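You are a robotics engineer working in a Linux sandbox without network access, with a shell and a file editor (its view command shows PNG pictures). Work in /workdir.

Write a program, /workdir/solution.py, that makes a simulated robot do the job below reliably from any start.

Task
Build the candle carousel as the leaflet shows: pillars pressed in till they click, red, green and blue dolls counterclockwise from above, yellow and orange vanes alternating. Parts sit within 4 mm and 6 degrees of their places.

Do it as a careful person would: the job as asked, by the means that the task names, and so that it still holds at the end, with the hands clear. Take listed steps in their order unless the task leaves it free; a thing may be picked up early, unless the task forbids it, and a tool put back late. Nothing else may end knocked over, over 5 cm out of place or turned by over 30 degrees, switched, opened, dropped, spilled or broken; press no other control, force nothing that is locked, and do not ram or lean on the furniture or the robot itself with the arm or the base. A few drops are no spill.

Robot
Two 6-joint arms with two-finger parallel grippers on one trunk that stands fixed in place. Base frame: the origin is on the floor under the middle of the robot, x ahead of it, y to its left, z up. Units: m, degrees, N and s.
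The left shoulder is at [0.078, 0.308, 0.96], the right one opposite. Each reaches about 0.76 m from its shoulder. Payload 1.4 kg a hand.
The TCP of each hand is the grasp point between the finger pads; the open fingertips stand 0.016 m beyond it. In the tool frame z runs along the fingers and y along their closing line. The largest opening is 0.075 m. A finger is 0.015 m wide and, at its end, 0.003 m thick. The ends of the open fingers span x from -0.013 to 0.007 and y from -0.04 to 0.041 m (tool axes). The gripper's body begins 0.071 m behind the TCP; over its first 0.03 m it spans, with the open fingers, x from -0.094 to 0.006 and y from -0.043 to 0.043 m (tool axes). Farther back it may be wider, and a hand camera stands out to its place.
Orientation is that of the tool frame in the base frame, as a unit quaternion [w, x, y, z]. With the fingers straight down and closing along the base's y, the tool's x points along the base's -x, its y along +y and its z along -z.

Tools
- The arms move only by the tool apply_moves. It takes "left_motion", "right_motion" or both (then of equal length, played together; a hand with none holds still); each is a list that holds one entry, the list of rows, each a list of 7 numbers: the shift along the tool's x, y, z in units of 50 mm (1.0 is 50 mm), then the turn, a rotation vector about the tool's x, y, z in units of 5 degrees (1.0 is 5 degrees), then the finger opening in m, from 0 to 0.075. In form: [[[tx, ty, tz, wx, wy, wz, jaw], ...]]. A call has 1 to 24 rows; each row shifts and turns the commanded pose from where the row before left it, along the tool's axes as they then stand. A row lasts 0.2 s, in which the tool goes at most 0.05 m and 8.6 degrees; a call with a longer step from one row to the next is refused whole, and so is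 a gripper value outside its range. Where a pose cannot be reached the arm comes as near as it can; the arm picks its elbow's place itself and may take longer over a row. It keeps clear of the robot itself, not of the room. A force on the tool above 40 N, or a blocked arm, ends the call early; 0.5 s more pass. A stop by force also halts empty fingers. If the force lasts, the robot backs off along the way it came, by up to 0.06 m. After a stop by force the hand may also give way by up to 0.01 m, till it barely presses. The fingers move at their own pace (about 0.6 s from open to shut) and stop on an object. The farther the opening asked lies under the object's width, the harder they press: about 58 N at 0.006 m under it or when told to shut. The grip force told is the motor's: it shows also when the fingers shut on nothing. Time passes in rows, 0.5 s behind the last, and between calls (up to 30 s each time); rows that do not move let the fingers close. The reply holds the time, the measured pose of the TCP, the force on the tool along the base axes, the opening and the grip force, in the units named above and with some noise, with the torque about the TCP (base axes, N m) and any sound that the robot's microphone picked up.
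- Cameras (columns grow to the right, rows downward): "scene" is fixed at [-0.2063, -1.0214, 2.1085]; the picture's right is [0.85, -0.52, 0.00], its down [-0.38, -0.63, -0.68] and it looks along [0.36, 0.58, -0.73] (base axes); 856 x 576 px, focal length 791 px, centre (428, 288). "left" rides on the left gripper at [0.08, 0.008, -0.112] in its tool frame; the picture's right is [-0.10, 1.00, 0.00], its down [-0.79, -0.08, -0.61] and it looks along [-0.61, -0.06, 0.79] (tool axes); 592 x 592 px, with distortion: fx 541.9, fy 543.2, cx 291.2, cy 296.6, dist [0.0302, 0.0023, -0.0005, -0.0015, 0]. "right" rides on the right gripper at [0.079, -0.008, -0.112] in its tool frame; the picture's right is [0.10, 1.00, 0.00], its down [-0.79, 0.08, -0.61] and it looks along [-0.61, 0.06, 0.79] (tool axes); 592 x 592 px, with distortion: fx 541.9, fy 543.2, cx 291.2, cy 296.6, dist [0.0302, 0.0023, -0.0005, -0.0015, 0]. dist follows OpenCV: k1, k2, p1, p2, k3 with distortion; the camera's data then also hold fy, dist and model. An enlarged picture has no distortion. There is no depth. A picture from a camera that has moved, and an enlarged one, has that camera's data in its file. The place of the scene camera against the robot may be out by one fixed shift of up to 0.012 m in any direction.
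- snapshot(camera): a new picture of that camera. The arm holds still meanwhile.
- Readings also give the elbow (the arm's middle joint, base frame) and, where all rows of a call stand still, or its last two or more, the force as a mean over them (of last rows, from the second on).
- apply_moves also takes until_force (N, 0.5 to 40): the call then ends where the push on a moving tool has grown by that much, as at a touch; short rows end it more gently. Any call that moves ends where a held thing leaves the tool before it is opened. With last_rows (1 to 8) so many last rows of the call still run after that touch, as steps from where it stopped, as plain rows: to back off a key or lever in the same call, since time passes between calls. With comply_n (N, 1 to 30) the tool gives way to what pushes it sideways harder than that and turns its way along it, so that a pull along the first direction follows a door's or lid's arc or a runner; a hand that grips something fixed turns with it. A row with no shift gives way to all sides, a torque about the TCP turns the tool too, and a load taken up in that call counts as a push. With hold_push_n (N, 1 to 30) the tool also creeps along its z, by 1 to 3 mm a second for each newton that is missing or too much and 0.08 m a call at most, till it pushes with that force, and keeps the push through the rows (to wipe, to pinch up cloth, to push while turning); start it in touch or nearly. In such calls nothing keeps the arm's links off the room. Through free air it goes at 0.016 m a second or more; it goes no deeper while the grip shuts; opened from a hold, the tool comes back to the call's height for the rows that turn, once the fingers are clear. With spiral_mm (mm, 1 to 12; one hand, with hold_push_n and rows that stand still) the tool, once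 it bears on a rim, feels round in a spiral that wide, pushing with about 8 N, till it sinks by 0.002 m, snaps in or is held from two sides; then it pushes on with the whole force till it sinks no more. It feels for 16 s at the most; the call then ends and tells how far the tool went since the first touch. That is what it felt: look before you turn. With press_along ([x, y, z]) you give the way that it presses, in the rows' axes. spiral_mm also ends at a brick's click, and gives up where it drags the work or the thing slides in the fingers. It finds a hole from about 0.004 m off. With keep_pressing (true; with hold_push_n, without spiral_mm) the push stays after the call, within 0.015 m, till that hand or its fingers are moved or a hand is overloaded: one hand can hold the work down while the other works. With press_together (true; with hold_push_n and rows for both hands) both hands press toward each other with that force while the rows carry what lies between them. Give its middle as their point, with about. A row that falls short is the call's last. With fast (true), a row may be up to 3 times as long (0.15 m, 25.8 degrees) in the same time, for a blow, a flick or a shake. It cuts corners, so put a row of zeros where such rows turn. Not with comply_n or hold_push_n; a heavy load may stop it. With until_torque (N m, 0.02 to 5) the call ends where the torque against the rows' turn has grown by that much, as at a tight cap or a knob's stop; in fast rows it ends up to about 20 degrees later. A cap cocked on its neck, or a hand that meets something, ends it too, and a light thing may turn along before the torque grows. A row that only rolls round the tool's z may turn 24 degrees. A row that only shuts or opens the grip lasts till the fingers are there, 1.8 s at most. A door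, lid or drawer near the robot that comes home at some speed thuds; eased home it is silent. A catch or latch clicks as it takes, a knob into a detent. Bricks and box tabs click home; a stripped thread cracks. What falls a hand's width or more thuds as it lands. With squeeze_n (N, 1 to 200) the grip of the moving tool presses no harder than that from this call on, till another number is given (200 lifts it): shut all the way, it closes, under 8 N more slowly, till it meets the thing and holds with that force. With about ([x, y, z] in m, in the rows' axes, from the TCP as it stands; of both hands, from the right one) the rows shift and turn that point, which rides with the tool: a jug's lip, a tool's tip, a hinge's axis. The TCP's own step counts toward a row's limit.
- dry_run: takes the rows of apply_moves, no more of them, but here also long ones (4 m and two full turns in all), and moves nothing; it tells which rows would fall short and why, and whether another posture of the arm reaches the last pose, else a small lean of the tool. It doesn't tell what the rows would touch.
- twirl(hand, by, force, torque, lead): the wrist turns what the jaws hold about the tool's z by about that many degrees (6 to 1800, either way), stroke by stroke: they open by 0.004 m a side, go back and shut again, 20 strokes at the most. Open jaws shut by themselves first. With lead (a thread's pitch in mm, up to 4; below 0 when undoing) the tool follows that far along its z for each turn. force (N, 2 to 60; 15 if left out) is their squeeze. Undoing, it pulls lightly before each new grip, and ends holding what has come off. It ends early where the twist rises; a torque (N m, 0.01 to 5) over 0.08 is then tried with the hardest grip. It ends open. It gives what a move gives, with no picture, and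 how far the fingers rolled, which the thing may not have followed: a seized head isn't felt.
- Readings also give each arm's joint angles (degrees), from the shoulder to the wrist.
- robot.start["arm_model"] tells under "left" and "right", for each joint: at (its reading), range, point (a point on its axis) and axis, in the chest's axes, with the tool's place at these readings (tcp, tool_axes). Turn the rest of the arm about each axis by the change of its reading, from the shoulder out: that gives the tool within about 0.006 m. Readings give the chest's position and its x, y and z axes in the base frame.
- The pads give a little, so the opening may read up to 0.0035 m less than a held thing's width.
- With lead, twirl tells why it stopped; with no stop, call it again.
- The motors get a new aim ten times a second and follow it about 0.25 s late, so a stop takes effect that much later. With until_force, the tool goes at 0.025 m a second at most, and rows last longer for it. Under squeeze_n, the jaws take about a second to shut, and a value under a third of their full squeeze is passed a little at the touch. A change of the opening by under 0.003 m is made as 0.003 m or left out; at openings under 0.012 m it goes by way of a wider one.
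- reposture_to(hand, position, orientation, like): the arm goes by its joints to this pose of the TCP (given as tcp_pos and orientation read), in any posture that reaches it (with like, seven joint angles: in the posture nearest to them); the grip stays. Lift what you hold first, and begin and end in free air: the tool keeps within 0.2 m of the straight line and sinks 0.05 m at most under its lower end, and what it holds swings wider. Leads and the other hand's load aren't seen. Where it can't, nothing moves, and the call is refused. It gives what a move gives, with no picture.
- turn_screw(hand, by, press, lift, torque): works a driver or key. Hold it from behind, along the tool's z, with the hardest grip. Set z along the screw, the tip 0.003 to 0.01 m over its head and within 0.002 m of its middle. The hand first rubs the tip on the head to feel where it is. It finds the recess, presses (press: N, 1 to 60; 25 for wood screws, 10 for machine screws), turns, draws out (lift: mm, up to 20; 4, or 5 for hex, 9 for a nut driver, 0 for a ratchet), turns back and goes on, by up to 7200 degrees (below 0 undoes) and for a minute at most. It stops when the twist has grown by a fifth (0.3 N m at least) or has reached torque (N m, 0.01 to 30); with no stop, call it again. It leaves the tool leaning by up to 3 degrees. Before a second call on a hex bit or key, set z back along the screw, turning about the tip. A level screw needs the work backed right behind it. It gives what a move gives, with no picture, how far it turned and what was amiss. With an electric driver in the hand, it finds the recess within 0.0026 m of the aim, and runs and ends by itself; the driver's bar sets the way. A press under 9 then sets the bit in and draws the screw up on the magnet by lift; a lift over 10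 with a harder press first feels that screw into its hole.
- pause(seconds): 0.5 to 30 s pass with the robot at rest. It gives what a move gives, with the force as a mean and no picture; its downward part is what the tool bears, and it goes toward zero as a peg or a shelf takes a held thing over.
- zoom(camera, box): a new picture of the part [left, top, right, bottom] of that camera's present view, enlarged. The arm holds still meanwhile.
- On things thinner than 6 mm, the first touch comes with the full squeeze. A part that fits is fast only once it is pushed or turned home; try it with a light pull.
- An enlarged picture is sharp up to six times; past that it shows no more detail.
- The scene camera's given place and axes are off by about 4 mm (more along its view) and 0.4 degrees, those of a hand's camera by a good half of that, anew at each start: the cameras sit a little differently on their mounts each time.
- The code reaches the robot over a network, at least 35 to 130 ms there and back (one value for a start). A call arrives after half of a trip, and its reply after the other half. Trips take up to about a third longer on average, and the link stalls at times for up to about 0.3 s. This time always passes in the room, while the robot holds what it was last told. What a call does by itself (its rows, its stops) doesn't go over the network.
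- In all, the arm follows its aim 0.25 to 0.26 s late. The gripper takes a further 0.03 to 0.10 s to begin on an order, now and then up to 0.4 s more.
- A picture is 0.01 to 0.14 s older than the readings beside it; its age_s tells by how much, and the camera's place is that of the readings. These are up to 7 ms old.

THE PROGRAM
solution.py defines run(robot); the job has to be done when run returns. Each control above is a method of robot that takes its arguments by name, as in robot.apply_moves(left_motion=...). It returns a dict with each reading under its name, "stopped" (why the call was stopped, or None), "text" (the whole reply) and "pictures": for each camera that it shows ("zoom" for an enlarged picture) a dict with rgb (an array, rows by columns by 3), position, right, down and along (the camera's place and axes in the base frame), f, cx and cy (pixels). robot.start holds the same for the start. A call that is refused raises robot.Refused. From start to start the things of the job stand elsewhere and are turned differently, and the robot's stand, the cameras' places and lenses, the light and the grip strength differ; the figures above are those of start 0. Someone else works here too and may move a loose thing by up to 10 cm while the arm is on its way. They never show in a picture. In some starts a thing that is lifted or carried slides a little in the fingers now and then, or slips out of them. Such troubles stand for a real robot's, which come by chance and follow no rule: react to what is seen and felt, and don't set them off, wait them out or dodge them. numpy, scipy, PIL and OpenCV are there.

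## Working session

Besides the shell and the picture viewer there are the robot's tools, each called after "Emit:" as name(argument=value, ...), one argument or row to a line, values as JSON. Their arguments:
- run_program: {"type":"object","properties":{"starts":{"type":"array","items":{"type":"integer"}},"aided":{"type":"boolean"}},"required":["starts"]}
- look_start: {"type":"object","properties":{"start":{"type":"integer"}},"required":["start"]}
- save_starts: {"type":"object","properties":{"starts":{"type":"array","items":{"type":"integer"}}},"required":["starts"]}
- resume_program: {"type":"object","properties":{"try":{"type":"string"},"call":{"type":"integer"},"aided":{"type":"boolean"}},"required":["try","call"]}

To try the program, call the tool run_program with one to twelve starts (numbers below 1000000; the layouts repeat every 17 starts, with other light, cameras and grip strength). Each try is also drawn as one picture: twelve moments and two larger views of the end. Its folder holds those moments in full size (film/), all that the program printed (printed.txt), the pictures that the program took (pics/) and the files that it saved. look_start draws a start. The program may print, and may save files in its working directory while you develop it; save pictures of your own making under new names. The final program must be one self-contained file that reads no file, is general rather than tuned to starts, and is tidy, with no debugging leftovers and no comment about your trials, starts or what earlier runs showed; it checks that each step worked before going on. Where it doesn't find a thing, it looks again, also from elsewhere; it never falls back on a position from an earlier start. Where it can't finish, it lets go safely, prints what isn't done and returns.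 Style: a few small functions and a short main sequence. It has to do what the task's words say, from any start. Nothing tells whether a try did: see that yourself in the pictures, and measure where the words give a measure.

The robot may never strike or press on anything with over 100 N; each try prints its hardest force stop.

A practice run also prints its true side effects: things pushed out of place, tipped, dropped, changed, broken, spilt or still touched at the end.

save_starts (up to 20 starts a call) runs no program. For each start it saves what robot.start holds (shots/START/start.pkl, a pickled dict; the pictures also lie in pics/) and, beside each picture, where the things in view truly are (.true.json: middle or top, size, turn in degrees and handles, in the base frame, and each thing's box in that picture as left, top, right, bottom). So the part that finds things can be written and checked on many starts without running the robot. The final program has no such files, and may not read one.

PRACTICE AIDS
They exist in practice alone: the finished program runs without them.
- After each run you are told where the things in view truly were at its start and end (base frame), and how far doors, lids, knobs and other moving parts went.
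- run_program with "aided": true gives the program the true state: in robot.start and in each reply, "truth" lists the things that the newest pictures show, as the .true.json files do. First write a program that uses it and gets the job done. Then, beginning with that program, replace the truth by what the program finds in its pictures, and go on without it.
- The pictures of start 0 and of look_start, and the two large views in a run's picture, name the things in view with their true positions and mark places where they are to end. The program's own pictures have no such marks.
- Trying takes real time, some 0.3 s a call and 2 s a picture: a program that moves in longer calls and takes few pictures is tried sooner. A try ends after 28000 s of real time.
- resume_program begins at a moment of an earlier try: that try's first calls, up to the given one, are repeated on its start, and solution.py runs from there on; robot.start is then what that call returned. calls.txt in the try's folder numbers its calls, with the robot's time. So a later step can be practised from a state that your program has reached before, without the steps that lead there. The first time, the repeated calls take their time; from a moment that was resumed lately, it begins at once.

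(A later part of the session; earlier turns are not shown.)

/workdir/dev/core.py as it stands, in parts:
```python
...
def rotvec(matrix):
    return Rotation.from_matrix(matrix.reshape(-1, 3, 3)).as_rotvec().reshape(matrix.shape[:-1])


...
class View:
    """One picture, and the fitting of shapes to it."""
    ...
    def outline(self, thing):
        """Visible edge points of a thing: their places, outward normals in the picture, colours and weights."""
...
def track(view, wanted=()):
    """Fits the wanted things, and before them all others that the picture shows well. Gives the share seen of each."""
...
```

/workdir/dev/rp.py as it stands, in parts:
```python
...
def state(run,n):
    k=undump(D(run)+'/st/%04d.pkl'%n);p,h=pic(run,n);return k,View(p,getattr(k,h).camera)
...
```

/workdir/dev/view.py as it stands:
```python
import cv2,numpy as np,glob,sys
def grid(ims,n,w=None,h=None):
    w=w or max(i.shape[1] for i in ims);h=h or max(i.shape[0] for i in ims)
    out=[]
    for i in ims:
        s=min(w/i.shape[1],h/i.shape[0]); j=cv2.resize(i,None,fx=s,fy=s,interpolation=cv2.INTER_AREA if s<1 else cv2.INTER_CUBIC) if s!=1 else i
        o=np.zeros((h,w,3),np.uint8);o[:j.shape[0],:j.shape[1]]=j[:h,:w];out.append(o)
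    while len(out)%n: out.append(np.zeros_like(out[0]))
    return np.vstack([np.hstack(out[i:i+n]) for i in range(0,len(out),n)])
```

```bash
cd /workdir/dev; cat harness.py sol_steps.py rp.py ov.py brief.py build.py sub.py; nproc; free -g
```

```text
"""dev only: logging, checkpoints"""
import sys,os,pickle,glob,time,json,traceback,functools
os.environ['OPENBLAS_NUM_THREADS']='1'
import numpy as np,cv2
cv2.setNumThreads(1)
import core
from core import *
np.set_printoptions(precision=1,suppress=True,linewidth=200)
S=type('S',(),dict(calls=0,t=0.,truth={},pics=0,f=None,kit=None,depth=0,rec=[],t0=time.time(),view=None))
def log(*a,side=None,data=None):
    if data is not None:
        with open('data.pkl','ab') as f: pickle.dump((S.calls,a[0].strip(),side,data),f)
    if str(a[0]).strip()=='C': return
    if S.f is None: S.f=open('log.txt','a',buffering=1)
    print('%4d %6.1f '%(S.calls,S.t)+' '*S.depth+' '.join(str(x) for x in a),file=S.f)
core.log=log
class Stop(BaseException): pass
S.cap=9999
class Proxy:
    def __init__(s,r): s.r,s.start,s.Refused=r,r.start,r.Refused
    def __getattr__(s,n):
        def call(**k):
            flush()
            if S.t>S.cap: raise Stop()
            r=getattr(s.r,n)(**k);S.calls+=1;S.t=r.get('time',S.t);S.last=r
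            if r.get('pictures'): S.pics+=1
            if r.get('truth'): S.truth=r['truth']
            if r.get('stopped') or 'out of reach' in r['text']: log('STOPPED',r['stopped'] or 'out of reach')
            snd=[l for l in r.get('text','').split('\n') if 'sound' in l.lower() or 'heard' in l.lower()]
            if snd: log('SOUND',snd)
            with open('rec.pkl','ab') as f: pickle.dump((S.calls,n,k,{a:b for a,b in r.items() if a!='pictures'}),f)
            return r
        return call
def things():
    t=S.truth
    return t['things'] if isinstance(t,dict) and 'things' in t else t
def overlay(v,s=1.5):
    im=cv2.resize((v.rgb[...,::-1]*255).astype(np.uint8),None,fx=s,fy=s,interpolation=cv2.INTER_CUBIC)
    for t in v.world.things:
        if t.found and t.name not in('palm','camera'):
            X,n,c,w=v.outline(t)
            for a,b in zip(((v.project(X)+.5)*s-.5)[::2],w[::2]): cv2.circle(im,(int(a[0]*8),int(a[1]*8)),6,(255,255,0) if b==1 else (255,0,255),-1,cv2.LINE_AA,3)
    return im
def flush():
    if S.view is not None:
        v,n=S.view;S.view=None
        if v.fits: log('  fits',' '.join(v.fits))
        if S.draw:
            os.makedirs('ov',exist_ok=True);im=overlay(v);cv2.putText(im,str(n),(8,30),0,1,(255,255,255),2);cv2.imwrite('ov/%04d.jpg'%n,im,[1,88])
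S.draw=True
_view=Arm.view
def view(s,point=None):
    v=_view(s,point);v.fits=[];S.view=(v,S.calls)
    os.makedirs('st',exist_ok=True);dump(S.kit,'st/%04d.pkl'%S.calls,small=True)
    return v
Arm.view=view
_fit=View.fit
def fit(s,t,least=.5,*a,**k):
    p=t.place.copy();r=_fit(s,t,least,*a,**k)
    if hasattr(s,'fits') and least>.3 : s.fits.append('%s:%s'%(t.name.replace(' ','')[:6],'-' if r is None else '%.2f'%r))
    return r
View.fit=fit
class P(pickle.Pickler):
    def persistent_id(s,o):
        if isinstance(o,Proxy): return 'robot'
        if o is s.kit.left.lens or o is s.kit.right.lens: return 'lens'+('left' if o is s.kit.left.lens else 'right')
        if isinstance(o,Shape): return 'shape'+str([t.shape for t in s.kit.world.things].index(o))
class U(pickle.Unpickler):
    def persistent_load(s,i): return s.robot if i=='robot' else getattr(s.fresh,i[4:]).lens if i.startswith('lens') else s.fresh.world.things[int(i[5:])].shape
def dump(kit,f,small=False):
    for a in kit.arms: a.reply={k:v for k,v in a.reply.items() if k!='pictures'}
    with open(f,'wb') as h: p=P(h);p.kit=kit;p.dump(kit)
def undump(f,robot=None,fresh=None):
    class R: start=pickle.load(open(glob.glob(os.path.dirname(f)+'/start.pkl')[0] if os.path.exists(os.path.dirname(f)+'/start.pkl') else os.path.dirname(f)+'/../start.pkl','rb'))
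    u=U(open(f,'rb'));u.robot=robot;u.fresh=fresh or Kit(R);return u.load()
def key(r): return json.dumps([round(r['time'],1)]+[np.round(r[h+'_tcp_pos'],4).tolist() for h in('left','right')])
def checkpoint(kit,k):
    flush();S.proxy.pause(seconds=.5)
    f=os.path.abspath('ck_%02d.pkl'%k);dump(kit,f)
    with open('/workdir/dev/ck.txt','a') as h: h.write(json.dumps([key(S.last),f,k,S.calls])+'\n')
    log('CHECKPOINT',k,'real %.0f cpu %.0f pics %d'%(time.time()-S.t0,time.process_time(),S.pics))
def trace(name,post=None):
    fn=getattr(core,name)
    @functools.wraps(fn)
    def w(*a,**k):
        log(name,*[x.name if isinstance(x,Thing) else x.side for x in a if isinstance(x,(Thing,Arm))]);S.depth+=1
        try: r=fn(*a,**k)
        except Failed as e: log('FAILED',e);raise
        finally: S.depth-=1
        if post: log(' ->',post(r,*a,**k))
        return r
    setattr(core,name,w)
def run(robot,steps,stop=99):
    S.proxy=robot=Proxy(robot);first=0
    if robot.start['time']>0:
        r=robot.start;v=lambda k:np.hstack(json.loads(k))
        c=sorted(((np.abs(v(a[0])-v(key(r)))*np.r_[.002,np.ones(6)]).max(),-i,a) for i,a in enumerate(map(json.loads,open('/workdir/dev/ck.txt'))))[0]
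        assert c[0]<.003,c
        _,f,first,S.calls=c[2];kit=undump(f,robot);S.t=r['time']
        os.system('cp %s/start.pkl .'%os.path.dirname(f));log('RESUMED',f)
    else:
        pickle.dump(robot.start,open('start.pkl','wb'));kit=Kit(robot)
    S.kit=kit
    try:
        for k,step in list(enumerate(steps(kit)))[first:stop]:
            step();checkpoint(kit,k+1)
        print('ok t=%.0f'%S.t)
    except Failed as e: print('FAILED step',k,e);log('GAVE UP',e)
    except Stop: print('cap at step',k);log('GAVE UP cap')
    except Exception: log(traceback.format_exc());print(traceback.format_exc()[-300:])
    flush();dump(kit,'end.pkl')
import sys,os
sys.path.insert(0,'/workdir/dev')
import harness,core
from core import *
from harness import log,trace
for n in 'travel reach grab pick let_go steer line_up wriggle press_home put_in leave drag recover survey'.split(): trace(n)
harness.S.cap=800
def steps(k):
    c=core;s=int(os.getcwd().split('start')[-1])
    a=[(c.begin,),(c.place_base,),(c.fit_turntable,)];d=[(c.fit_doll,n) for n in range(3)];p=[(c.fit_pillar,-1),(c.fit_pillar,1)]
    l=[(c.fit_far_light,),(c.fit_light,315),(c.fit_light,135),(c.fit_light,225)]
    b=[(c.fit_bridge,),(c.fit_hub,)];v=[(c.fit_vane,n) for n in range(6)]
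    L={1:a+[(c.fit_hub,)]+v,13:a+p+b+v,16:a+d+p+b+v,0:a+p+l}.get(s,a+d+p+l+b+v)
    return [lambda x=x:c.persist(k,*x) for x in L]
def run(robot):
    harness.run(robot,steps)
from harness import *
import harness
from view import grid
harness.log=core.log=lambda *a,**k:None
def D(run): return glob.glob('/workdir/runs/'+run)[0]
@functools.cache
def recs(run):
    o=[]
    with open(D(run)+'/rec.pkl','rb') as f:
        while True:
            try: o.append(pickle.load(f))
            except EOFError: return o
def pic(run,n):
    N=[r[0] for r in recs(run) if r[1] in('snapshot','zoom')];f=sorted(glob.glob(D(run)+'/pics/*.png'),key=lambda f:int(f.split('/')[-1].split('_')[0]))[N.index(n)-len(N)][:-4];p=json.load(open(f+'.json'));p['rgb']=cv2.imread(f+'.png')[...,::-1];return p,[r[2]['camera'] for r in recs(run) if r[0]==n][0]
def start(run): return pickle.load(open(D(run)+'/start.pkl','rb'))
def state(run,n):
    k=undump(D(run)+'/st/%04d.pkl'%n);p,h=pic(run,n);return k,View(p,getattr(k,h).camera)
def replay(run):
    class R: start=globals()['start'](run)
    kit=Kit(R);yield kit
    for n,name,k,r in recs(run):
        if name=='apply_moves': (kit.left if 'left_motion' in k else kit.right).read(r)
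        elif name=='snapshot':
            a=getattr(kit,k['camera']);p,_=pic(run,n);a.moved_to(a.chain.inverse(a.camera_pose(p)@inv(a.mount),a.q)[0]);v=View(p,a.camera);v.fits=[];v.n=n;v.arm=a;yield v
def alltruth(run):
    T={}
    for n,name,k,r in recs(run):
        for t in r.get('truth',[]): T[(t['name'],tuple(t['centre']))]=t
    return list(T.values())
def errs(kit,T):
    o=[]
    for t in kit.world.things:
        if t.found and t.name not in('finger','palm','camera','holder','rack'):
            nm=t.name.replace(' doll',' c');C=[x for x in T if nm in x['name']]
            p=t.place if nm!='vane' else carry(t.frame,np.array([.0395,0,0]))
            if C:
                x=min(C,key=lambda x:np.linalg.norm((x['centre']-p)[:2]));e=(p-x['centre'])[:2]*1e3
                o.append('%s %.0f,%.0f'%(t.name[:4],*e)+('/%.0f'%wrap(yaw_of(t.frame)/DEG-x['yaw'],{'hub':60}.get(nm,180)) if nm in('base','hub','bridge') else ''))
    return ' '.join(o)
# ov.py run [calls...] -> /tmp/v/a.png
from view import *
d=glob.glob('../runs/'+sys.argv[1])[0];F=sorted(glob.glob(d+'/ov/*.jpg'))
if len(sys.argv)>2:
    w=set()
    for a in sys.argv[2].split(','):
        a=a.split('-');w|=set(range(int(a[0]),int(a[-1])+1))
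    F=[f for f in F if int(f[-8:-4]) in w]
n=int(sys.argv[3]) if len(sys.argv)>3 else 4
s=int(sys.argv[4]) if len(sys.argv)>4 else 1600//n
cv2.imwrite('/tmp/v/a.png',grid([cv2.imread(f) for f in F],n,s,s))
"""brief.py run [from call] : one line per step"""
import sys,glob,re
for d in sorted(glob.glob('/workdir/runs/'+sys.argv[1]+'*')):
    print('==',d.split('/')[-1]);o=[];h=0;t0=None
    for l in open(d+'/log.txt'):
        m=re.match(r'\s*(\d+)\s+([\d.]+)\s+(.*)',l)
        if not m: last=l.rstrip()[:160];last and last[0]!=' ' and print(last);continue
        n,t,x=int(m[1]),float(m[2]),re.sub(r'\s+',' ',m[3]).replace('[ ','[').replace(' ]',']')
        if len(sys.argv)>2 and n<int(sys.argv[2]): continue
        w=x.split(' ')[0]
        if t0 is None: t0=t
        if w=='hover': h+=1
        elif w=='dipped': o.append('h%d'%h);h=0
        elif w=='seen': o.append(x[5:].split(']')[0]+']')
        elif w=='pick': o.append(x[5]+' '+x.split(' ',2)[2])
        elif w in('wriggle','steer'): o.append(w.upper()[:3])
        elif w=='left': o.append('togo '+re.sub(r'(\.\d)\d+',r'\1',x[11:]))
        elif w=='pressed': o.append('p'+x[8:10]+x[11])
        elif w in('sits','SOUND','STOPPED','GAVE','RESUMED','gap','TROUBLE','Traceback','NOTE'): o.append(('@%d '%n if w in('TROUBLE','SOUND','STOPPED') else '')+x[:100])
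        elif w=='CHECKPOINT': print(' ck%s@%d %.0fs:'%(x.split()[1],n,t-t0),' '.join(o));o=[];t0=t
    if o: print(' end@%d:'%n,' '.join(o))
import glob
open('/workdir/dev/core.py','w').write(''.join(open(f).read() for f in sorted(glob.glob('/workdir/src/[a-z]_*.py'))).rstrip()+'\n')
def sub(f,a,b,n=1):
    p='/workdir/src/'+f;s=open(p).read(); assert s.count(a)>=1,(f,a); open(p,'w').write(s.replace(a,b) if n==0 else s.replace(a,b,n))
def between(f,a,b,new):
    p='/workdir/src/'+f;s=open(p).read();i=s.index(a);j=s.index(b,i) if b else len(s);open(p,'w').write(s[:i]+new+s[j:])
2
               total        used        free      shared  buff/cache   available
Mem:               3           0           2           0           0           3
Swap:              0           0           0
```

```bash
cd /workdir/dev; python3 brief.py 020 | cut -c1-900; sed -n '/^ 11[0-9] /,/^ 15[0-9] /p' ../runs/020_start0/log.txt | head -90 | cut -c1-200
```

```text
== 020_start0
 ck1@15 25s: NOTE tints [52. -153. -118. -127. 106. 101.]
 ck2@48 67s: STE togo [-83.6 -25.4 0.] 89.9 gap 7.9 togo [6.4 11.7 -0.] 9.1 gap 8.3 togo [-4.3 6.9 0.] 1.5
 ck3@80 51s: l turntable gap 9.2 h2 [-0.5 0.8 12.] [-0.7 0.8 1.1] sits [-0.3 -0.3 0.3] [0.2 0.3 -0.]
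 ck4@112 49s: l pillar gap 17.2 h2 [0.2 0.2 11.] [0.2 0. 0.7] p12F @107 SOUND ['heard: snap'] p20T sits [-0.1 0.2 -0.2] [0.5 -0. 0.]
 ck5@426 365s: l pillar gap 17.2 h4 [1.2 -0.4 12.6] h8 [0.8 -1.8 14.] h3 [0.9 0.1 14.2] h14 [-2. -0.3 11.4] [-1.5 -0.6 10.9] WRI [-1.5 -0.5 11.3] WRI [-1.4 -0.5 11.3] h3 [-0.9 0.2 11.5] [2.1 -0.6 11.5] WRI [2.6 -0.9 11.6] WRI [2.3 -0.9 11.6] h2 [-0.2 -0.6 11.6] [0. -0.7 11.6] WRI [0.4 -0.7 11.7] WRI [0.7 -0.8 11.7] h3 [-2.6 2.8 11.7] [-0.7 2.2 11.8] WRI [1.8 0.8 11.8] WRI [1.5 0.9 11.8] h3 [-0.3 0.6 11.7] [11.9 -7.8 20.7] h3 [-0. -0.7 11.3] [17. -9.6 20.8] h13 [-0.1 -1.7 13.2] h3 [-0.8 1.5 13.2] h3 [-0.3 -0.1 13.2] @393 TROUBLE the pillar did not go in @398 TROUBLE the base is not where it should be h2 [0.5 1.2 11.4] [1.9 -0.9 -0.4] p12F @421 SOUND ['heard: snap'] p20T sits [-0.4 -0.6 -0.1] [0.9 0.2 -0.]
 end@455: r tea light gap 36.6 @447 TROUBLE no free way for the right arm @449 TROUBLE no free way for the right arm @451 TROUBLE no free way for the right arm @453 TROUBLE no free way for the right arm @455 TROUBLE no free way for the right arm GAVE UP no free way for the right arm
== 020_start1
 ck1@27 45s: NOTE tints [264. -393. -313. -248. 289. 136.]
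 ck2@44 35s: STE togo [-76.4 -15.6 0.] -89.3 gap 8.3 togo [-6.6 6. 0.] -0.5
 ck3@112 89s: l turntable gap 9.2 h8 [-1.6 0.7 13.8] h4 [-1. 0.4 13.] [-0.6 0.8 1.1] sits [-0.3 -0.2 0.3] [0.2 0.1 -0.]
 end@346: l hub gap 16.8 h9 [-0.4 -1.4 11.5] [-6.1 -12.5 12.6] WRI [-4.5 -5.7 13.3] WRI [-4.8 -3.2 13.2] h9 [0.2 -1.8 10.8] [-1.2 -4. 8.9] WRI [-2.8 -3.8 8.2] WRI [-2.4 -2.7 8.8] h5 [1.2 -2.4 9.7] [0.2 -1.8 9.4] WRI [-6.7 -2.6 6.9] WRI [-1.1 -1.6 -3.3] @231 SOUND ['heard: thud'] @234 TROUBLE the hub is not where it should be @262 TROUBLE not found: base @290 TROUBLE not found: base @318 TROUBLE not found: base @346 TROUBLE not found: base GAVE UP not found: base
== 020_start13
 ck1@15 26s: NOTE tints [40. -151. -112. -126. 110. 108.]
 ck2@55 77s: STE togo [-43.9 -6.7 0.] -89.5 gap 8.5 togo [10.9 -6.1 -0.] -9.8 gap 8.8 togo [-9.5 -1.9 0.] -6.8
 ck3@94 56s: l turntable gap 9.4 h5 [-0.8 0.5 12.8] [-0.8 0.5 1.2] sits [-0. -0. 0.4] [0.2 0.1 -0.]
 ck4@134 58s: l pillar gap 16.9 h5 [0.1 0. 11.2] [-0.1 -0.1 0.8] p12F @129 SOUND ['heard: snap'] p20T sits [0.2 0.2 0.1] [0.5 -0.2 0.]
 ck5@175 58s: l pillar gap 17.1 h4 [-0.1 0.1 11.3] [2. -2. -1.4] p12F @170 SOUND ['heard: snap'] p20T sits [0.3 -0.4 -0.3] [0.2 0.3 -0.]
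 end@651: STE togo [-4.1 -7.1 0.] -12.1 l bridge gap 25.4 h7 [9.7 -6.7 41.7] h3 [9.5 -6.3 40.9] h8 [5.4 -2.3 40.] h8 [3.5 -3.4 40.] h4 [5.5 -3.9 40.] h8 [3.8 -2.1 40.1] h6 [6.6 -4.8 40.] h2 [6.4 -4.3 40.1] h10 [6.9 -4.4 40.2] h3 [7.3 -1.9 40.2] h4 [6.7 -3. 40.3] h5 [5.8 -2.9 40.1] @432 TROUBLE the bridge did not go in h8 [6.4 -4.6 42.7] h10 [7.8 -5. 43.6] h5 [8.5 -5.5 43.6] h5 [5.6 -4.8 43.6] h7 [5.8 -5. 43.5] h14 [9.9 -5.5 43.1] h10 [8.9 -6.3 43.4] h4 [8.3 -5.5 43.3] GAVE UP cap
== 020_start16
 ck1@15 26s: NOTE tints [0. -66. -158. -126. 122. 112.]
 ck2@49 67s: STE togo [-55.8 -28.6 -0.] -89.9 gap 8.2 togo [7.3 -16.3 -0.] -11.9 gap 8.3 togo [-6.4 -6.7 -0.] -2.9
 ck3@115 83s: l turntable gap 9.4 h9 [0.9 -0.4 14.5] h4 [-1. 0.9 6.4] [-1.1 0.9 1.4] sits [-0.1 -0. 0.4] [0.1 0.1 -0.]
 ck4@149 52s: l red doll gap 23.6 h4 [0. -0. 0.6] sits [-0.1 -0.3 -0.5] [-0.4 0.1 0.]
 ck5@197 82s: STE togo [0. 0. 0.] -100.6 gap 9.2 togo [-0. -0. 0.] 0.1 l green doll gap 24.1 h4 [-0.6 1. 0.4] sits [-0.2 -0.5 -0.3] [-0.3 0.2 0.]
 ck6@262 113s: STE togo [0. 0. 0.] -117.0 gap 9.2 togo [-0. 0. 0.] 0.0 l blue doll gap 23.0 h6 [0.1 0.1 -0.3] sits [0.2 0.1 0.7] [-2.1 0.8 0.]
 ck7@300 54s: l pillar gap 17.2 h5 [-0. -0.2 4.2] p12F @295 SOUND ['heard: snap'] p20T sits [0. -0.3 1.3] [0.8 -0. 0.]
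 end@536: l pillar gap 17.0 h14 [0.4 -0.2 10.7] [8.4 0.9 18.4] h10 [2.9 -1.8 20.7] h2 [3.6 -0.9 22.] h4 [5. -1.5 24.3] h16 [5.5 -5.8 29.8] @498 TROUBLE the seat of the pillar has moved @502 TROUBLE the left arm was stopped on its way @507 TROUBLE the base is not where it should be @521 TROUBLE not found: base @536 TROUBLE not found: base GAVE UP not found: base
 110  191.3    fits turnta:0.77 tealig:0.52 tealig:0.38 base:0.86 pillar:0.65
 111  191.3     sits [-0.1  0.2 -0.2] [ 0.5 -0.   0. ]
 111  191.3   fits turnta:0.74 base:0.81 pillar:0.57
 112  193.4 CHECKPOINT 4 real 434 cpu 28 pics 46
 112  193.4   plan (np.int64(0), np.int64(0), np.int64(9), np.int64(6)) 12.027448712438137
 112  193.4 pick left pillar
 112  193.4  reach left pillar
 112  193.4   travel left
 114  200.9          J [ -12  108  -50   31  -53 -100] [ 0  1  1 -1  0  0] None
 115  200.9     fits hub:0.88 holder:0.85 bridge:0.90 bluedo:0.74 reddol:0.81 pillar:0.80
 116  204.0         J [  4 -20  30  11 -41 -31] [ 0  1  1 -1  0  0] None
 117  204.0      miss [  2.2  -0.9 -27.2] [0.5 0.4 0.3] z 21.5
 117  204.0     fits hub:0.88 holder:0.91 bluedo:0.72 bridge:0.88 reddol:0.84 pillar:0.76
 118  206.5         J [ -5  18  -3  27 -10 -23] [ 0  1  0 -1  1  0] None
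 119  206.5      miss [  2.1   0.  -12.6] [0.1 0.4 0.2] z 9.4
 119  206.5     fits hub:0.88 holder:0.93 bluedo:0.73 bridge:0.86 reddol:0.84 pillar:0.75
 120  209.2         J [-16   1 -53 -11  14  -1] [ 0  1  0 -1  0  0] None
 121  209.2      miss [-4.2  1.  -1.1] [-0.3 -0.7 -0.1] z 3.2
 121  209.2     fits hub:0.88 bluedo:0.72 holder:0.94 bridge:0.87 reddol:0.85 pillar:0.76
 122  213.1         J [ -5 -21   8  15 -25  -7] [ 0  1  0 -1  0  0] None
 123  213.1      miss [ 0.3 -0.  -1.1] [ 0.1 -0.2 -0.1] z 0.8
 123  213.1  grab left pillar
 123  213.1     fits hub:0.87 bluedo:0.71 holder:0.94 bridge:0.86 reddol:0.83 pillar:0.76
 124  215.2      gap 17.2
 125  217.6        J [ 11 -36 -45 -22   9   0] [ 0 -1 -1  1  0  0] 0
 126  219.4        J [ -6 -54  -8 -44 -31   0] [ 0 -1 -1  1  0  0] 0
 127  219.4 put_in left pillar
 127  219.4  travel right
 127  219.4     fits hub:0.87 bridge:0.89 bluedo:0.72 reddol:0.83 pillar:0.71
 128  222.0         J [ 31 -14  -8  11  20  19] [-1  0 -1 -1  1  1] None
 128  222.0  travel left
 129  226.7         J [ -18 -144   53  -32  -12    9] [ 1  1 -1  1  1  1] None
 129  226.7  line_up left pillar
 130  226.7     fits tealig:0.77 base:0.96 pillar:0.72
 131  226.7      hover [-3.5  2.  29.4] crooked 1.4 turns [0.0, 3.28, 0.0, -1.43, -0.79, 0.0] [7.6 3.6]
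 131  226.7     fits turnta:0.71 bridge:0.90 base:0.78 pillar:0.74
 132  230.0         J [ -1 -19  49 -29  -4 -26] [1 1 1 1 1 1] None
 133  230.0     fits turnta:0.78 tealig:0.77 base:0.11 pillar:0.72
 134  230.0      hover [-0.9  5.   6.2] crooked 0.3 turns [0.0, 0.54, 0.0, 0.58, -0.22, 0.0] [3. 1.]
 134  230.0     fits turnta:0.68 bridge:0.18 base:0.77 pillar:0.08
 135  233.1         J [ -5  -5  -4  20  20 -10] [0 0 0 1 1 0] None
 136  233.1     fits turnta:0.76 tealig:0.77 base:0.12 pillar:0.71
 137  233.1      hover [-0.7  1.4  4.7] crooked 0.3 turns [0.0, 0.49, 0.0, -0.05, -0.18, 0.0] [0.2 0.8]
 137  233.1     fits turnta:0.69 bridge:0.08 base:0.76 pillar:0.07
 138  236.2         J [-3 -1 -2 -2  8  0] [0 0 0 0 1 0] None
 139  236.2     fits turnta:0.79 tealig:0.78 base:0.11 pillar:0.71
 140  236.2      hover [-0.3  2.5  4.9] crooked 0.3 turns [0.0, 0.49, 0.0, 0.15, -0.08, 0.0] [0.8 0.4]
 140  236.2    fits turnta:0.69 bridge:0.07 base:0.76 pillar:0.06
 141  239.4        J [  3 -96 -14   5 -11   0] [0 1 0 0 0 0] 0
 141  239.4     dipped [ 0.3 -0.8 11.7]
 142  239.4    fits turnta:0.74 tealig:0.75 base:0.11 pillar:0.70
 143  239.4     seen [ 1.2 -0.4 12.6] [-0.1  0.1  0. ]
 143  239.4    fits turnta:0.69 bridge:0.11 base:0.75 pillar:0.07
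 144  242.1        J [  3  69 -42  18   2   0] [ 0 -1  0  0  0  0] None
 144  242.1  line_up left pillar
 145  242.1     fits turnta:0.76 tealig:0.75 base:0.11 pillar:0.70
 146  242.1      hover [-0.3  2.6  0.1] crooked 0.3 turns [0.0, -0.08, 0.0, 0.49, -0.08, 0.0] [2.6 0.4]
 146  242.1     fits turnta:0.70 bridge:0.10 base:0.74 pillar:0.07
 147  245.0         J [-2 21 -8  2 -2  0] [ 0 -1  0  0  0  0] None
 148  245.0     fits turnta:0.78 tealig:0.78 base:0.07 pillar:0.71
 149  245.0      hover [-0.1  5.4  5.3] crooked 0.2 turns [0.0, 0.43, 0.0, 0.71, -0.06, 0.0] [3.8 0.3]
 149  245.0     fits turnta:0.63 bridge:0.06 base:0.75 pillar:0.07
 150  248.0         J [  3   8 -10   0   2  -1] [0 0 0 1 0 0] None
```

```bash
cd /workdir/dev; cat > t10.py <<'E'
from rp import *
run=sys.argv[1]
for n in map(int,sys.argv[2].split(',')):
    k,v=state(run,n);a=k.left if k.left.held else k.right;part=a.held
    f0=View.fit
    def st(): return '%s base %s tt %s %s arm %s oth %s'%((inv(k.base.frame)@part.frame)[:3,3]*1e3,k.base.place*1e3,k.turntable.local[:3,3]*1e3,rotvec(k.turntable.local[:3,:3])/DEG,a.place*1e3,a.other.place*1e3)
    def fit(s,t,*A,**K):
        w=s.outline(t)[3].sum();r=f0(s,t,*A,**K);print('  %-10s n=%4.0f %.2f'%(t.name,w,r or 0),st());return r
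    View.fit=fit
    print(n,'own' if v.camera is a.camera else 'watcher',st())
    track(v,(k.base,part));View.fit=f0
E
python3 t10.py 020_start0 130,131,133,134,136,137
```

```text
130 own [78.1  0.1 63.6] base [478.4  14.8 739.4] tt [ 0.3  0.1 20.4] [ -0.2   0.1 174. ] arm [548.6  15.5 898.4] oth [ 314.2 -272.5 1026.3]
  tea light  n=  78 0.77 [78.   2.7 61.5] base [478.3  14.9 739.4] tt [ 0.3  0.1 20.4] [ -0.2   0.1 174. ] arm [548.9  17.7 896.4] oth [ 314.2 -272.4 1026.3]
  base       n=  29 0.96 [78.7  2.3 61.3] base [477.8  15.2 739.4] tt [ 0.3  0.1 20.4] [ -0.2   0.1 174. ] arm [549.   17.6 896.2] oth [ 314.2 -272.4 1026.3]
  pillar     n= 247 0.72 [78.9  2.1 61.4] base [477.8  15.2 739.4] tt [ 0.3  0.1 20.4] [ -0.2   0.1 174. ] arm [549.   17.6 896.2] oth [ 314.2 -272.4 1026.3]
131 watcher [78.9  2.1 61.4] base [477.8  15.2 739.4] tt [ 0.3  0.1 20.4] [ -0.2   0.1 174. ] arm [549.   17.6 896.2] oth [ 314.2 -272.4 1026.3]
  turntable  n= 442 0.71 [78.8  1.7 61.5] base [478.1  15.5 739.4] tt [ 0.3  0.1 20.4] [ -0.2   0.1 174. ] arm [549.1  17.7 896.3] oth [ 314.5 -272.4 1027.5]
  bridge     n= 145 0.90 [78.7  1.6 61.6] base [478.3  15.8 739.5] tt [ 0.3  0.1 20.4] [ -0.2   0.1 174. ] arm [549.1  17.6 896.4] oth [ 314.3 -272.3 1027.3]
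  base       n= 470 0.78 [78.6  1.5 61.6] base [478.3  15.9 739.5] tt [ 0.3  0.1 20.4] [ -0.2   0.1 174. ] arm [549.1  17.6 896.4] oth [ 314.3 -272.3 1027.4]
  pillar     n= 152 0.74 [77.4  2.1 62.4] base [478.2  16.  739.4] tt [ 0.3  0.1 20.4] [ -0.2   0.1 174. ] arm [548.4  18.1 897.4] oth [ 314.2 -272.2 1027.3]
133 own [76.3 -1.5 39.9] base [478.2  16.  739.4] tt [ 0.3  0.1 20.4] [ -0.2   0.1 174. ] arm [546.8  14.9 874.9] oth [ 314.2 -272.2 1027.3]
  turntable  n= 107 0.78 [80.3 -2.6 40. ] base [476.8  16.4 739.5] tt [ 0.3  0.1 20.4] [ -0.2   0.1 174. ] arm [548.8  14.4 874.9] oth [ 314.1 -272.2 1027.3]
  tea light  n=  79 0.77 [79.3 -2.1 39.3] base [474.9  17.3 739.4] tt [ 0.3  0.1 20.4] [ -0.2   0.1 174. ] arm [546.6  15.2 874.3] oth [ 313.9 -272.1 1027.3]
  base       n=  97 0.11 [79.3 -2.1 39.3] base [474.9  17.3 739.4] tt [ 0.3  0.1 20.4] [ -0.2   0.1 174. ] arm [546.6  15.2 874.3] oth [ 313.9 -272.1 1027.3]
  pillar     n= 243 0.72 [79.4 -2.2 39.4] base [474.9  17.3 739.4] tt [ 0.3  0.1 20.4] [ -0.2   0.1 174. ] arm [546.6  15.2 874.3] oth [ 313.9 -272.1 1027.3]
134 watcher [79.4 -2.2 39.4] base [474.9  17.3 739.4] tt [ 0.3  0.1 20.4] [ -0.2   0.1 174. ] arm [546.6  15.2 874.3] oth [ 313.9 -272.1 1027.3]
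  turntable  n= 428 0.68 [78.8 -1.8 39.2] base [475.9  16.3 739.3] tt [ 0.3  0.1 20.4] [ -0.2   0.1 174. ] arm [547.1  14.6 874.1] oth [ 312.7 -271.7 1027.5]
  bridge     n= 134 0.18 [78.8 -1.8 39.2] base [475.9  16.3 739.3] tt [ 0.3  0.1 20.4] [ -0.2   0.1 174. ] arm [547.1  14.6 874.1] oth [ 312.7 -271.7 1027.5]
  base       n= 461 0.77 [78.8 -1.8 39.2] base [475.9  16.3 739.3] tt [ 0.3  0.1 20.4] [ -0.2   0.1 174. ] arm [547.1  14.6 874.1] oth [ 312.6 -271.7 1027.6]
  pillar     n= 184 0.08 [78.8 -1.8 39.2] base [475.9  16.3 739.3] tt [ 0.3  0.1 20.4] [ -0.2   0.1 174. ] arm [547.1  14.6 874.1] oth [ 312.6 -271.7 1027.6]
136 own [75.9  0.6 38.8] base [475.9  16.3 739.3] tt [ 0.3  0.1 20.4] [ -0.2   0.1 174. ] arm [545.2  16.5 873.7] oth [ 312.6 -271.7 1027.6]
  turntable  n= 106 0.76 [75.5 -0.2 37.8] base [476.   17.1 739.3] tt [ 0.3  0.1 20.4] [ -0.2   0.1 174. ] arm [545.   16.4 872.7] oth [ 312.6 -271.7 1027.6]
  tea light  n=  80 0.77 [75.3 -0.2 37.6] base [475.3  17.  739.3] tt [ 0.3  0.1 20.4] [ -0.2   0.1 174. ] arm [544.2  16.2 872.6] oth [ 312.6 -271.7 1027.6]
  base       n= 121 0.12 [75.3 -0.2 37.6] base [475.3  17.  739.3] tt [ 0.3  0.1 20.4] [ -0.2   0.1 174. ] arm [544.2  16.2 872.6] oth [ 312.6 -271.7 1027.6]
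  pillar     n= 245 0.71 [75.4 -0.2 37.6] base [475.3  17.  739.3] tt [ 0.3  0.1 20.4] [ -0.2   0.1 174. ] arm [544.2  16.2 872.6] oth [ 312.6 -271.7 1027.6]
137 watcher [75.4 -0.2 37.6] base [475.3  17.  739.3] tt [ 0.3  0.1 20.4] [ -0.2   0.1 174. ] arm [544.2  16.2 872.6] oth [ 312.6 -271.7 1027.6]
  turntable  n= 441 0.69 [75.4 -0.  37.6] base [474.9  16.5 739.3] tt [ 0.3  0.1 20.4] [ -0.2   0.1 174. ] arm [544.   15.9 872.5] oth [ 312.6 -271.6 1027.7]
  bridge     n= 129 0.08 [75.4 -0.  37.6] base [474.9  16.5 739.3] tt [ 0.3  0.1 20.4] [ -0.2   0.1 174. ] arm [544.   15.9 872.5] oth [ 312.6 -271.6 1027.7]
  base       n= 460 0.76 [75.5 -0.1 37.7] base [474.8  16.5 739.2] tt [ 0.3  0.1 20.4] [ -0.2   0.1 174. ] arm [544.   16.  872.4] oth [ 312.5 -271.7 1027.9]
  pillar     n= 180 0.07 [75.5 -0.1 37.7] base [474.8  16.5 739.2] tt [ 0.3  0.1 20.4] [ -0.2   0.1 174. ] arm [544.   16.  872.4] oth [ 312.5 -271.7 1027.9]
```

```bash
cd /workdir/dev; awk '$1>=205 && $1<=262' ../runs/020_start13/log.txt | cut -c1-170
```

```text
 205  327.3     fits base:0.97 bridge:0.80
 206  327.3      hover [ 4.   0.7 25.7] crooked 1.3 turns [0.0, 3.02, 0.0, 0.1, -1.08, 0.0] [0.4 3.5]
 206  327.3     fits pillar:0.83 turnta:0.77 pillar:0.49 reddol:0.13 bluedo:0.12 greend:0.09 base:- bridge:0.85
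 207  330.6         J [ 14 -63  96 -41   5  -7] [1 1 1 1 1 1] None
 208  330.6     fits base:0.88 bridge:0.80
 209  330.6      hover [-0.4 -0.3 22.4] crooked 0.5 turns [0.0, 2.79, 0.0, -0.48, 0.09, 0.0] [2.1 0.3]
 209  330.6     fits pillar:0.83 turnta:0.84 pillar:0.30 reddol:0.09 bluedo:0.10 greend:0.05 base:- bridge:0.84
 210  333.7         J [ -9  -2 -10  10  -9   0] [0 0 0 1 1 0] None
 211  333.7     fits base:0.88 bridge:0.81
 212  333.7      hover [ 1.  -1.3 22.6] crooked 0.6 turns [0.0, 2.74, 0.0, -0.09, 0.01, 0.0] [0.4 0. ]
 212  333.7    fits pillar:0.82 turnta:0.85 pillar:0.24 reddol:0.10 bluedo:0.09 greend:0.07 base:- bridge:0.84
 213  338.2        J [   2 -176 -130 -109   29    0] [0 1 0 0 0 0] 0
 213  338.2     dipped [ 8.7 -7.  41. ]
 214  338.2    fits base:0.96 bridge:0.77
 215  338.2     seen [ 9.7 -6.7 41.7] [-2.5 -2.6  0.4]
 215  338.2    fits pillar:0.80 pillar:0.11 turnta:0.07 reddol:0.10 bluedo:0.09 greend:0.07 base:- bridge:0.84
 216  341.1        J [  1 -24 -37  13  20   0] [ 0 -1  0  0  0  0] None
 216  341.1  line_up left bridge
 217  341.1     fits base:0.97 bridge:0.78
 218  341.1      hover [11.1 -5.7 23.1] crooked 1.5 turns [0.0, 2.34, 0.0, 2.35, -1.19, 0.0] [10.3  3.9]
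 218  341.1     fits pillar:0.80 turnta:0.89 pillar:0.30 reddol:0.12 greend:0.06 bluedo:0.08 base:- bridge:0.84
 219  344.2         J [ 15  15 -42 -14  21   2] [1 1 1 1 1 1] None
 220  344.2     fits base:0.97 bridge:0.78
 221  344.2      hover [ 3.9 -2.8 26.2] crooked 0.4 turns [0.0, 3.04, 0.0, 0.59, -0.3, 0.0] [2.6 1. ]
 221  344.2     fits pillar:0.80 turnta:0.91 pillar:0.31 reddol:0.09 bluedo:0.07 greend:0.07 base:- bridge:0.83
 222  347.3         J [ -4  -8  -5  15  -2 -10] [0 0 0 1 1 0] None
 223  347.3     fits base:0.88 bridge:0.80
 224  347.3      hover [ 1.1 -1.3 24.9] crooked 0.4 turns [0.0, 3.02, 0.0, -0.09, -0.03, 0.0] [0.4 0.1]
 224  347.3    fits pillar:0.79 turnta:0.90 pillar:0.23 reddol:0.07 bluedo:0.07 greend:0.08 base:- bridge:0.82
 225  352.0        J [   1 -198  -66 -168   50    0] [0 1 0 0 0 0] 0
 225  352.0     dipped [ 8.8 -5.8 39.7]
 226  352.0    fits base:0.91 bridge:0.79
 227  352.0     seen [ 9.5 -6.3 40.9] [-2.1 -2.3  0.8]
 227  352.0    fits pillar:0.77 pillar:0.10 reddol:0.06 turnta:0.09 bluedo:0.08 greend:0.08 base:- bridge:0.82
 228  355.1        J [ -4 -25 -27   3  21   1] [ 0 -1  0  0  0  0] None
 228  355.1  line_up left bridge
 229  355.1     fits base:0.96 bridge:0.79
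 230  355.1      hover [10.5 -5.4 22.6] crooked 1.1 turns [0.0, 2.31, 0.0, 2.2, -1.17, 0.0] [9.6 3.8]
 230  355.1     fits pillar:0.78 pillar:0.29 reddol:0.05 turnta:0.93 greend:0.09 bluedo:0.06 base:- bridge:0.83
 231  358.1         J [ 12  -2 -15  -1   2  37] [1 1 1 1 1 1] None
 232  358.1     fits base:0.96 bridge:0.79
 233  358.1      hover [ 2.5 -2.7 25.6] crooked 0.5 turns [0.0, 3.02, 0.0, 0.36, -0.01, 0.0] [1.6 0. ]
 233  358.1     fits pillar:0.78 turnta:0.91 pillar:0.17 reddol:0.06 bluedo:0.07 greend:0.08 base:- bridge:0.81
 234  361.2         J [-12  -3  -5 -25   0   0] [0 0 0 1 0 0] None
 235  361.2     fits base:0.96 bridge:0.79
 236  361.2      hover [ 1.8 -2.  25. ] crooked 0.4 turns [0.0, 2.99, 0.0, 0.16, -0.02, 0.0] [0.7 0.1]
 236  361.2     fits pillar:0.76 turnta:0.92 pillar:0.23 reddol:0.07 bluedo:0.06 greend:0.08 base:0.13 bridge:0.81
 237  364.2         J [ -8  -3   4 -21   0  -1] [0 0 0 1 0 0] None
 238  364.2     fits base:0.95 bridge:0.79
 239  364.2      hover [ 2.5 -2.2 25.1] crooked 0.5 turns [0.0, 2.96, 0.0, 0.29, -0.13, 0.0] [1.3 0.4]
 239  364.2     fits pillar:0.75 turnta:0.92 reddol:0.06 pillar:0.10 bluedo:0.05 greend:0.09 base:0.14 bridge:0.82
 240  367.3         J [  9  -3   5 -53   3   0] [0 0 0 1 1 0] None
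 241  367.3     fits base:0.94 bridge:0.78
 242  367.3      hover [ 2.5 -2.8 25.1] crooked 0.5 turns [0.0, 2.95, 0.0, 0.4, 0.01, 0.0] [1.8 0. ]
 242  367.3     fits pillar:0.76 turnta:0.93 reddol:0.06 pillar:0.09 bluedo:0.04 greend:0.08 base:- bridge:0.82
 243  370.3         J [ -1   1   7 -44 -10   0] [0 0 0 1 0 0] None
 244  370.3     fits base:0.92 bridge:0.78
 245  370.3      hover [ 2.8 -2.6 24.6] crooked 0.7 turns [0.0, 2.88, 0.0, 0.43, -0.12, 0.0] [1.9 0.4]
 245  370.3     fits pillar:0.76 turnta:0.93 reddol:0.07 pillar:0.08 bluedo:0.04 greend:0.08 base:0.14 bridge:0.82
 246  373.4         J [ 1 -1  4 -8 -8 -1] [0 0 0 1 1 0] None
 247  373.4     fits base:0.87 bridge:0.77
 248  373.4      hover [ 1.  -2.2 23.9] crooked 0.8 turns [0.0, 2.88, 0.0, 0.08, 0.2, 0.0] [0.3 0.6]
 248  373.4     fits pillar:0.75 turnta:0.93 reddol:0.08 pillar:0.09 bluedo:0.04 greend:0.08 base:0.16 bridge:0.82
 249  376.4         J [ -9   1  -1  10 -10   0] [0 0 0 1 1 0] None
 250  376.4     fits base:0.83 bridge:0.79
 251  376.4      hover [ 0.8 -1.4 23.6] crooked 0.9 turns [0.0, 2.86, 0.0, -0.08, 0.07, 0.0] [0.3 0.2]
 251  376.4    fits pillar:0.75 turnta:0.93 reddol:0.08 pillar:0.10 bluedo:0.03 greend:0.08 base:0.17 bridge:0.81
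 252  380.7        J [  -3 -244   13 -118   61    0] [0 1 0 0 0 0] 0
 252  380.7     dipped [ 5.1 -1.2 38.3]
 253  380.7    fits base:0.82 bridge:0.79
 254  380.7     seen [ 5.4 -2.3 40. ] [-2.  -1.8  1. ]
 254  380.7    fits pillar:0.74 pillar:0.08 reddol:0.07 turnta:0.14 bluedo:0.03 greend:0.08 hub:0.03 base:0.13 bridge:0.80
 255  383.7        J [-10  12  -8  -4  20  -1] [ 0 -1  0  0  0  0] None
 255  383.7  line_up left bridge
 256  383.7     fits base:0.91 bridge:0.79
 257  383.7      hover [ 7.1 -2.5 18.6] crooked 1.2 turns [0.0, 2.0, 0.0, 1.23, -1.05, 0.0] [5.4 3.4]
 257  383.7     fits pillar:0.74 reddol:0.06 pillar:0.08 turnta:0.94 bluedo:0.04 greend:0.08 hub:0.06 base:0.15 bridge:0.81
 258  386.6         J [-11 -25 131 -44 -30 -51] [1 1 1 1 1 1] None
 259  386.6     fits base:0.78 bridge:0.79
 260  386.6      hover [ 0.3  2.6 20. ] crooked 1.0 turns [0.0, 2.49, 0.0, -0.73, -0.67, 0.0] [3.2 2.2]
 260  386.6     fits pillar:0.74 reddol:0.06 pillar:0.09 turnta:0.93 bluedo:0.04 greend:0.07 base:0.15 bridge:0.81
 261  389.6         J [-23 -35  20   3  11 -15] [1 1 1 1 1 1] None
 262  389.6     fits base:0.90 bridge:0.80
```

```bash
cd /workdir/dev; python3 ov.py 020_start13 205,206,212,214,215,251 3 640 && echo ok
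```

```text
ok
```

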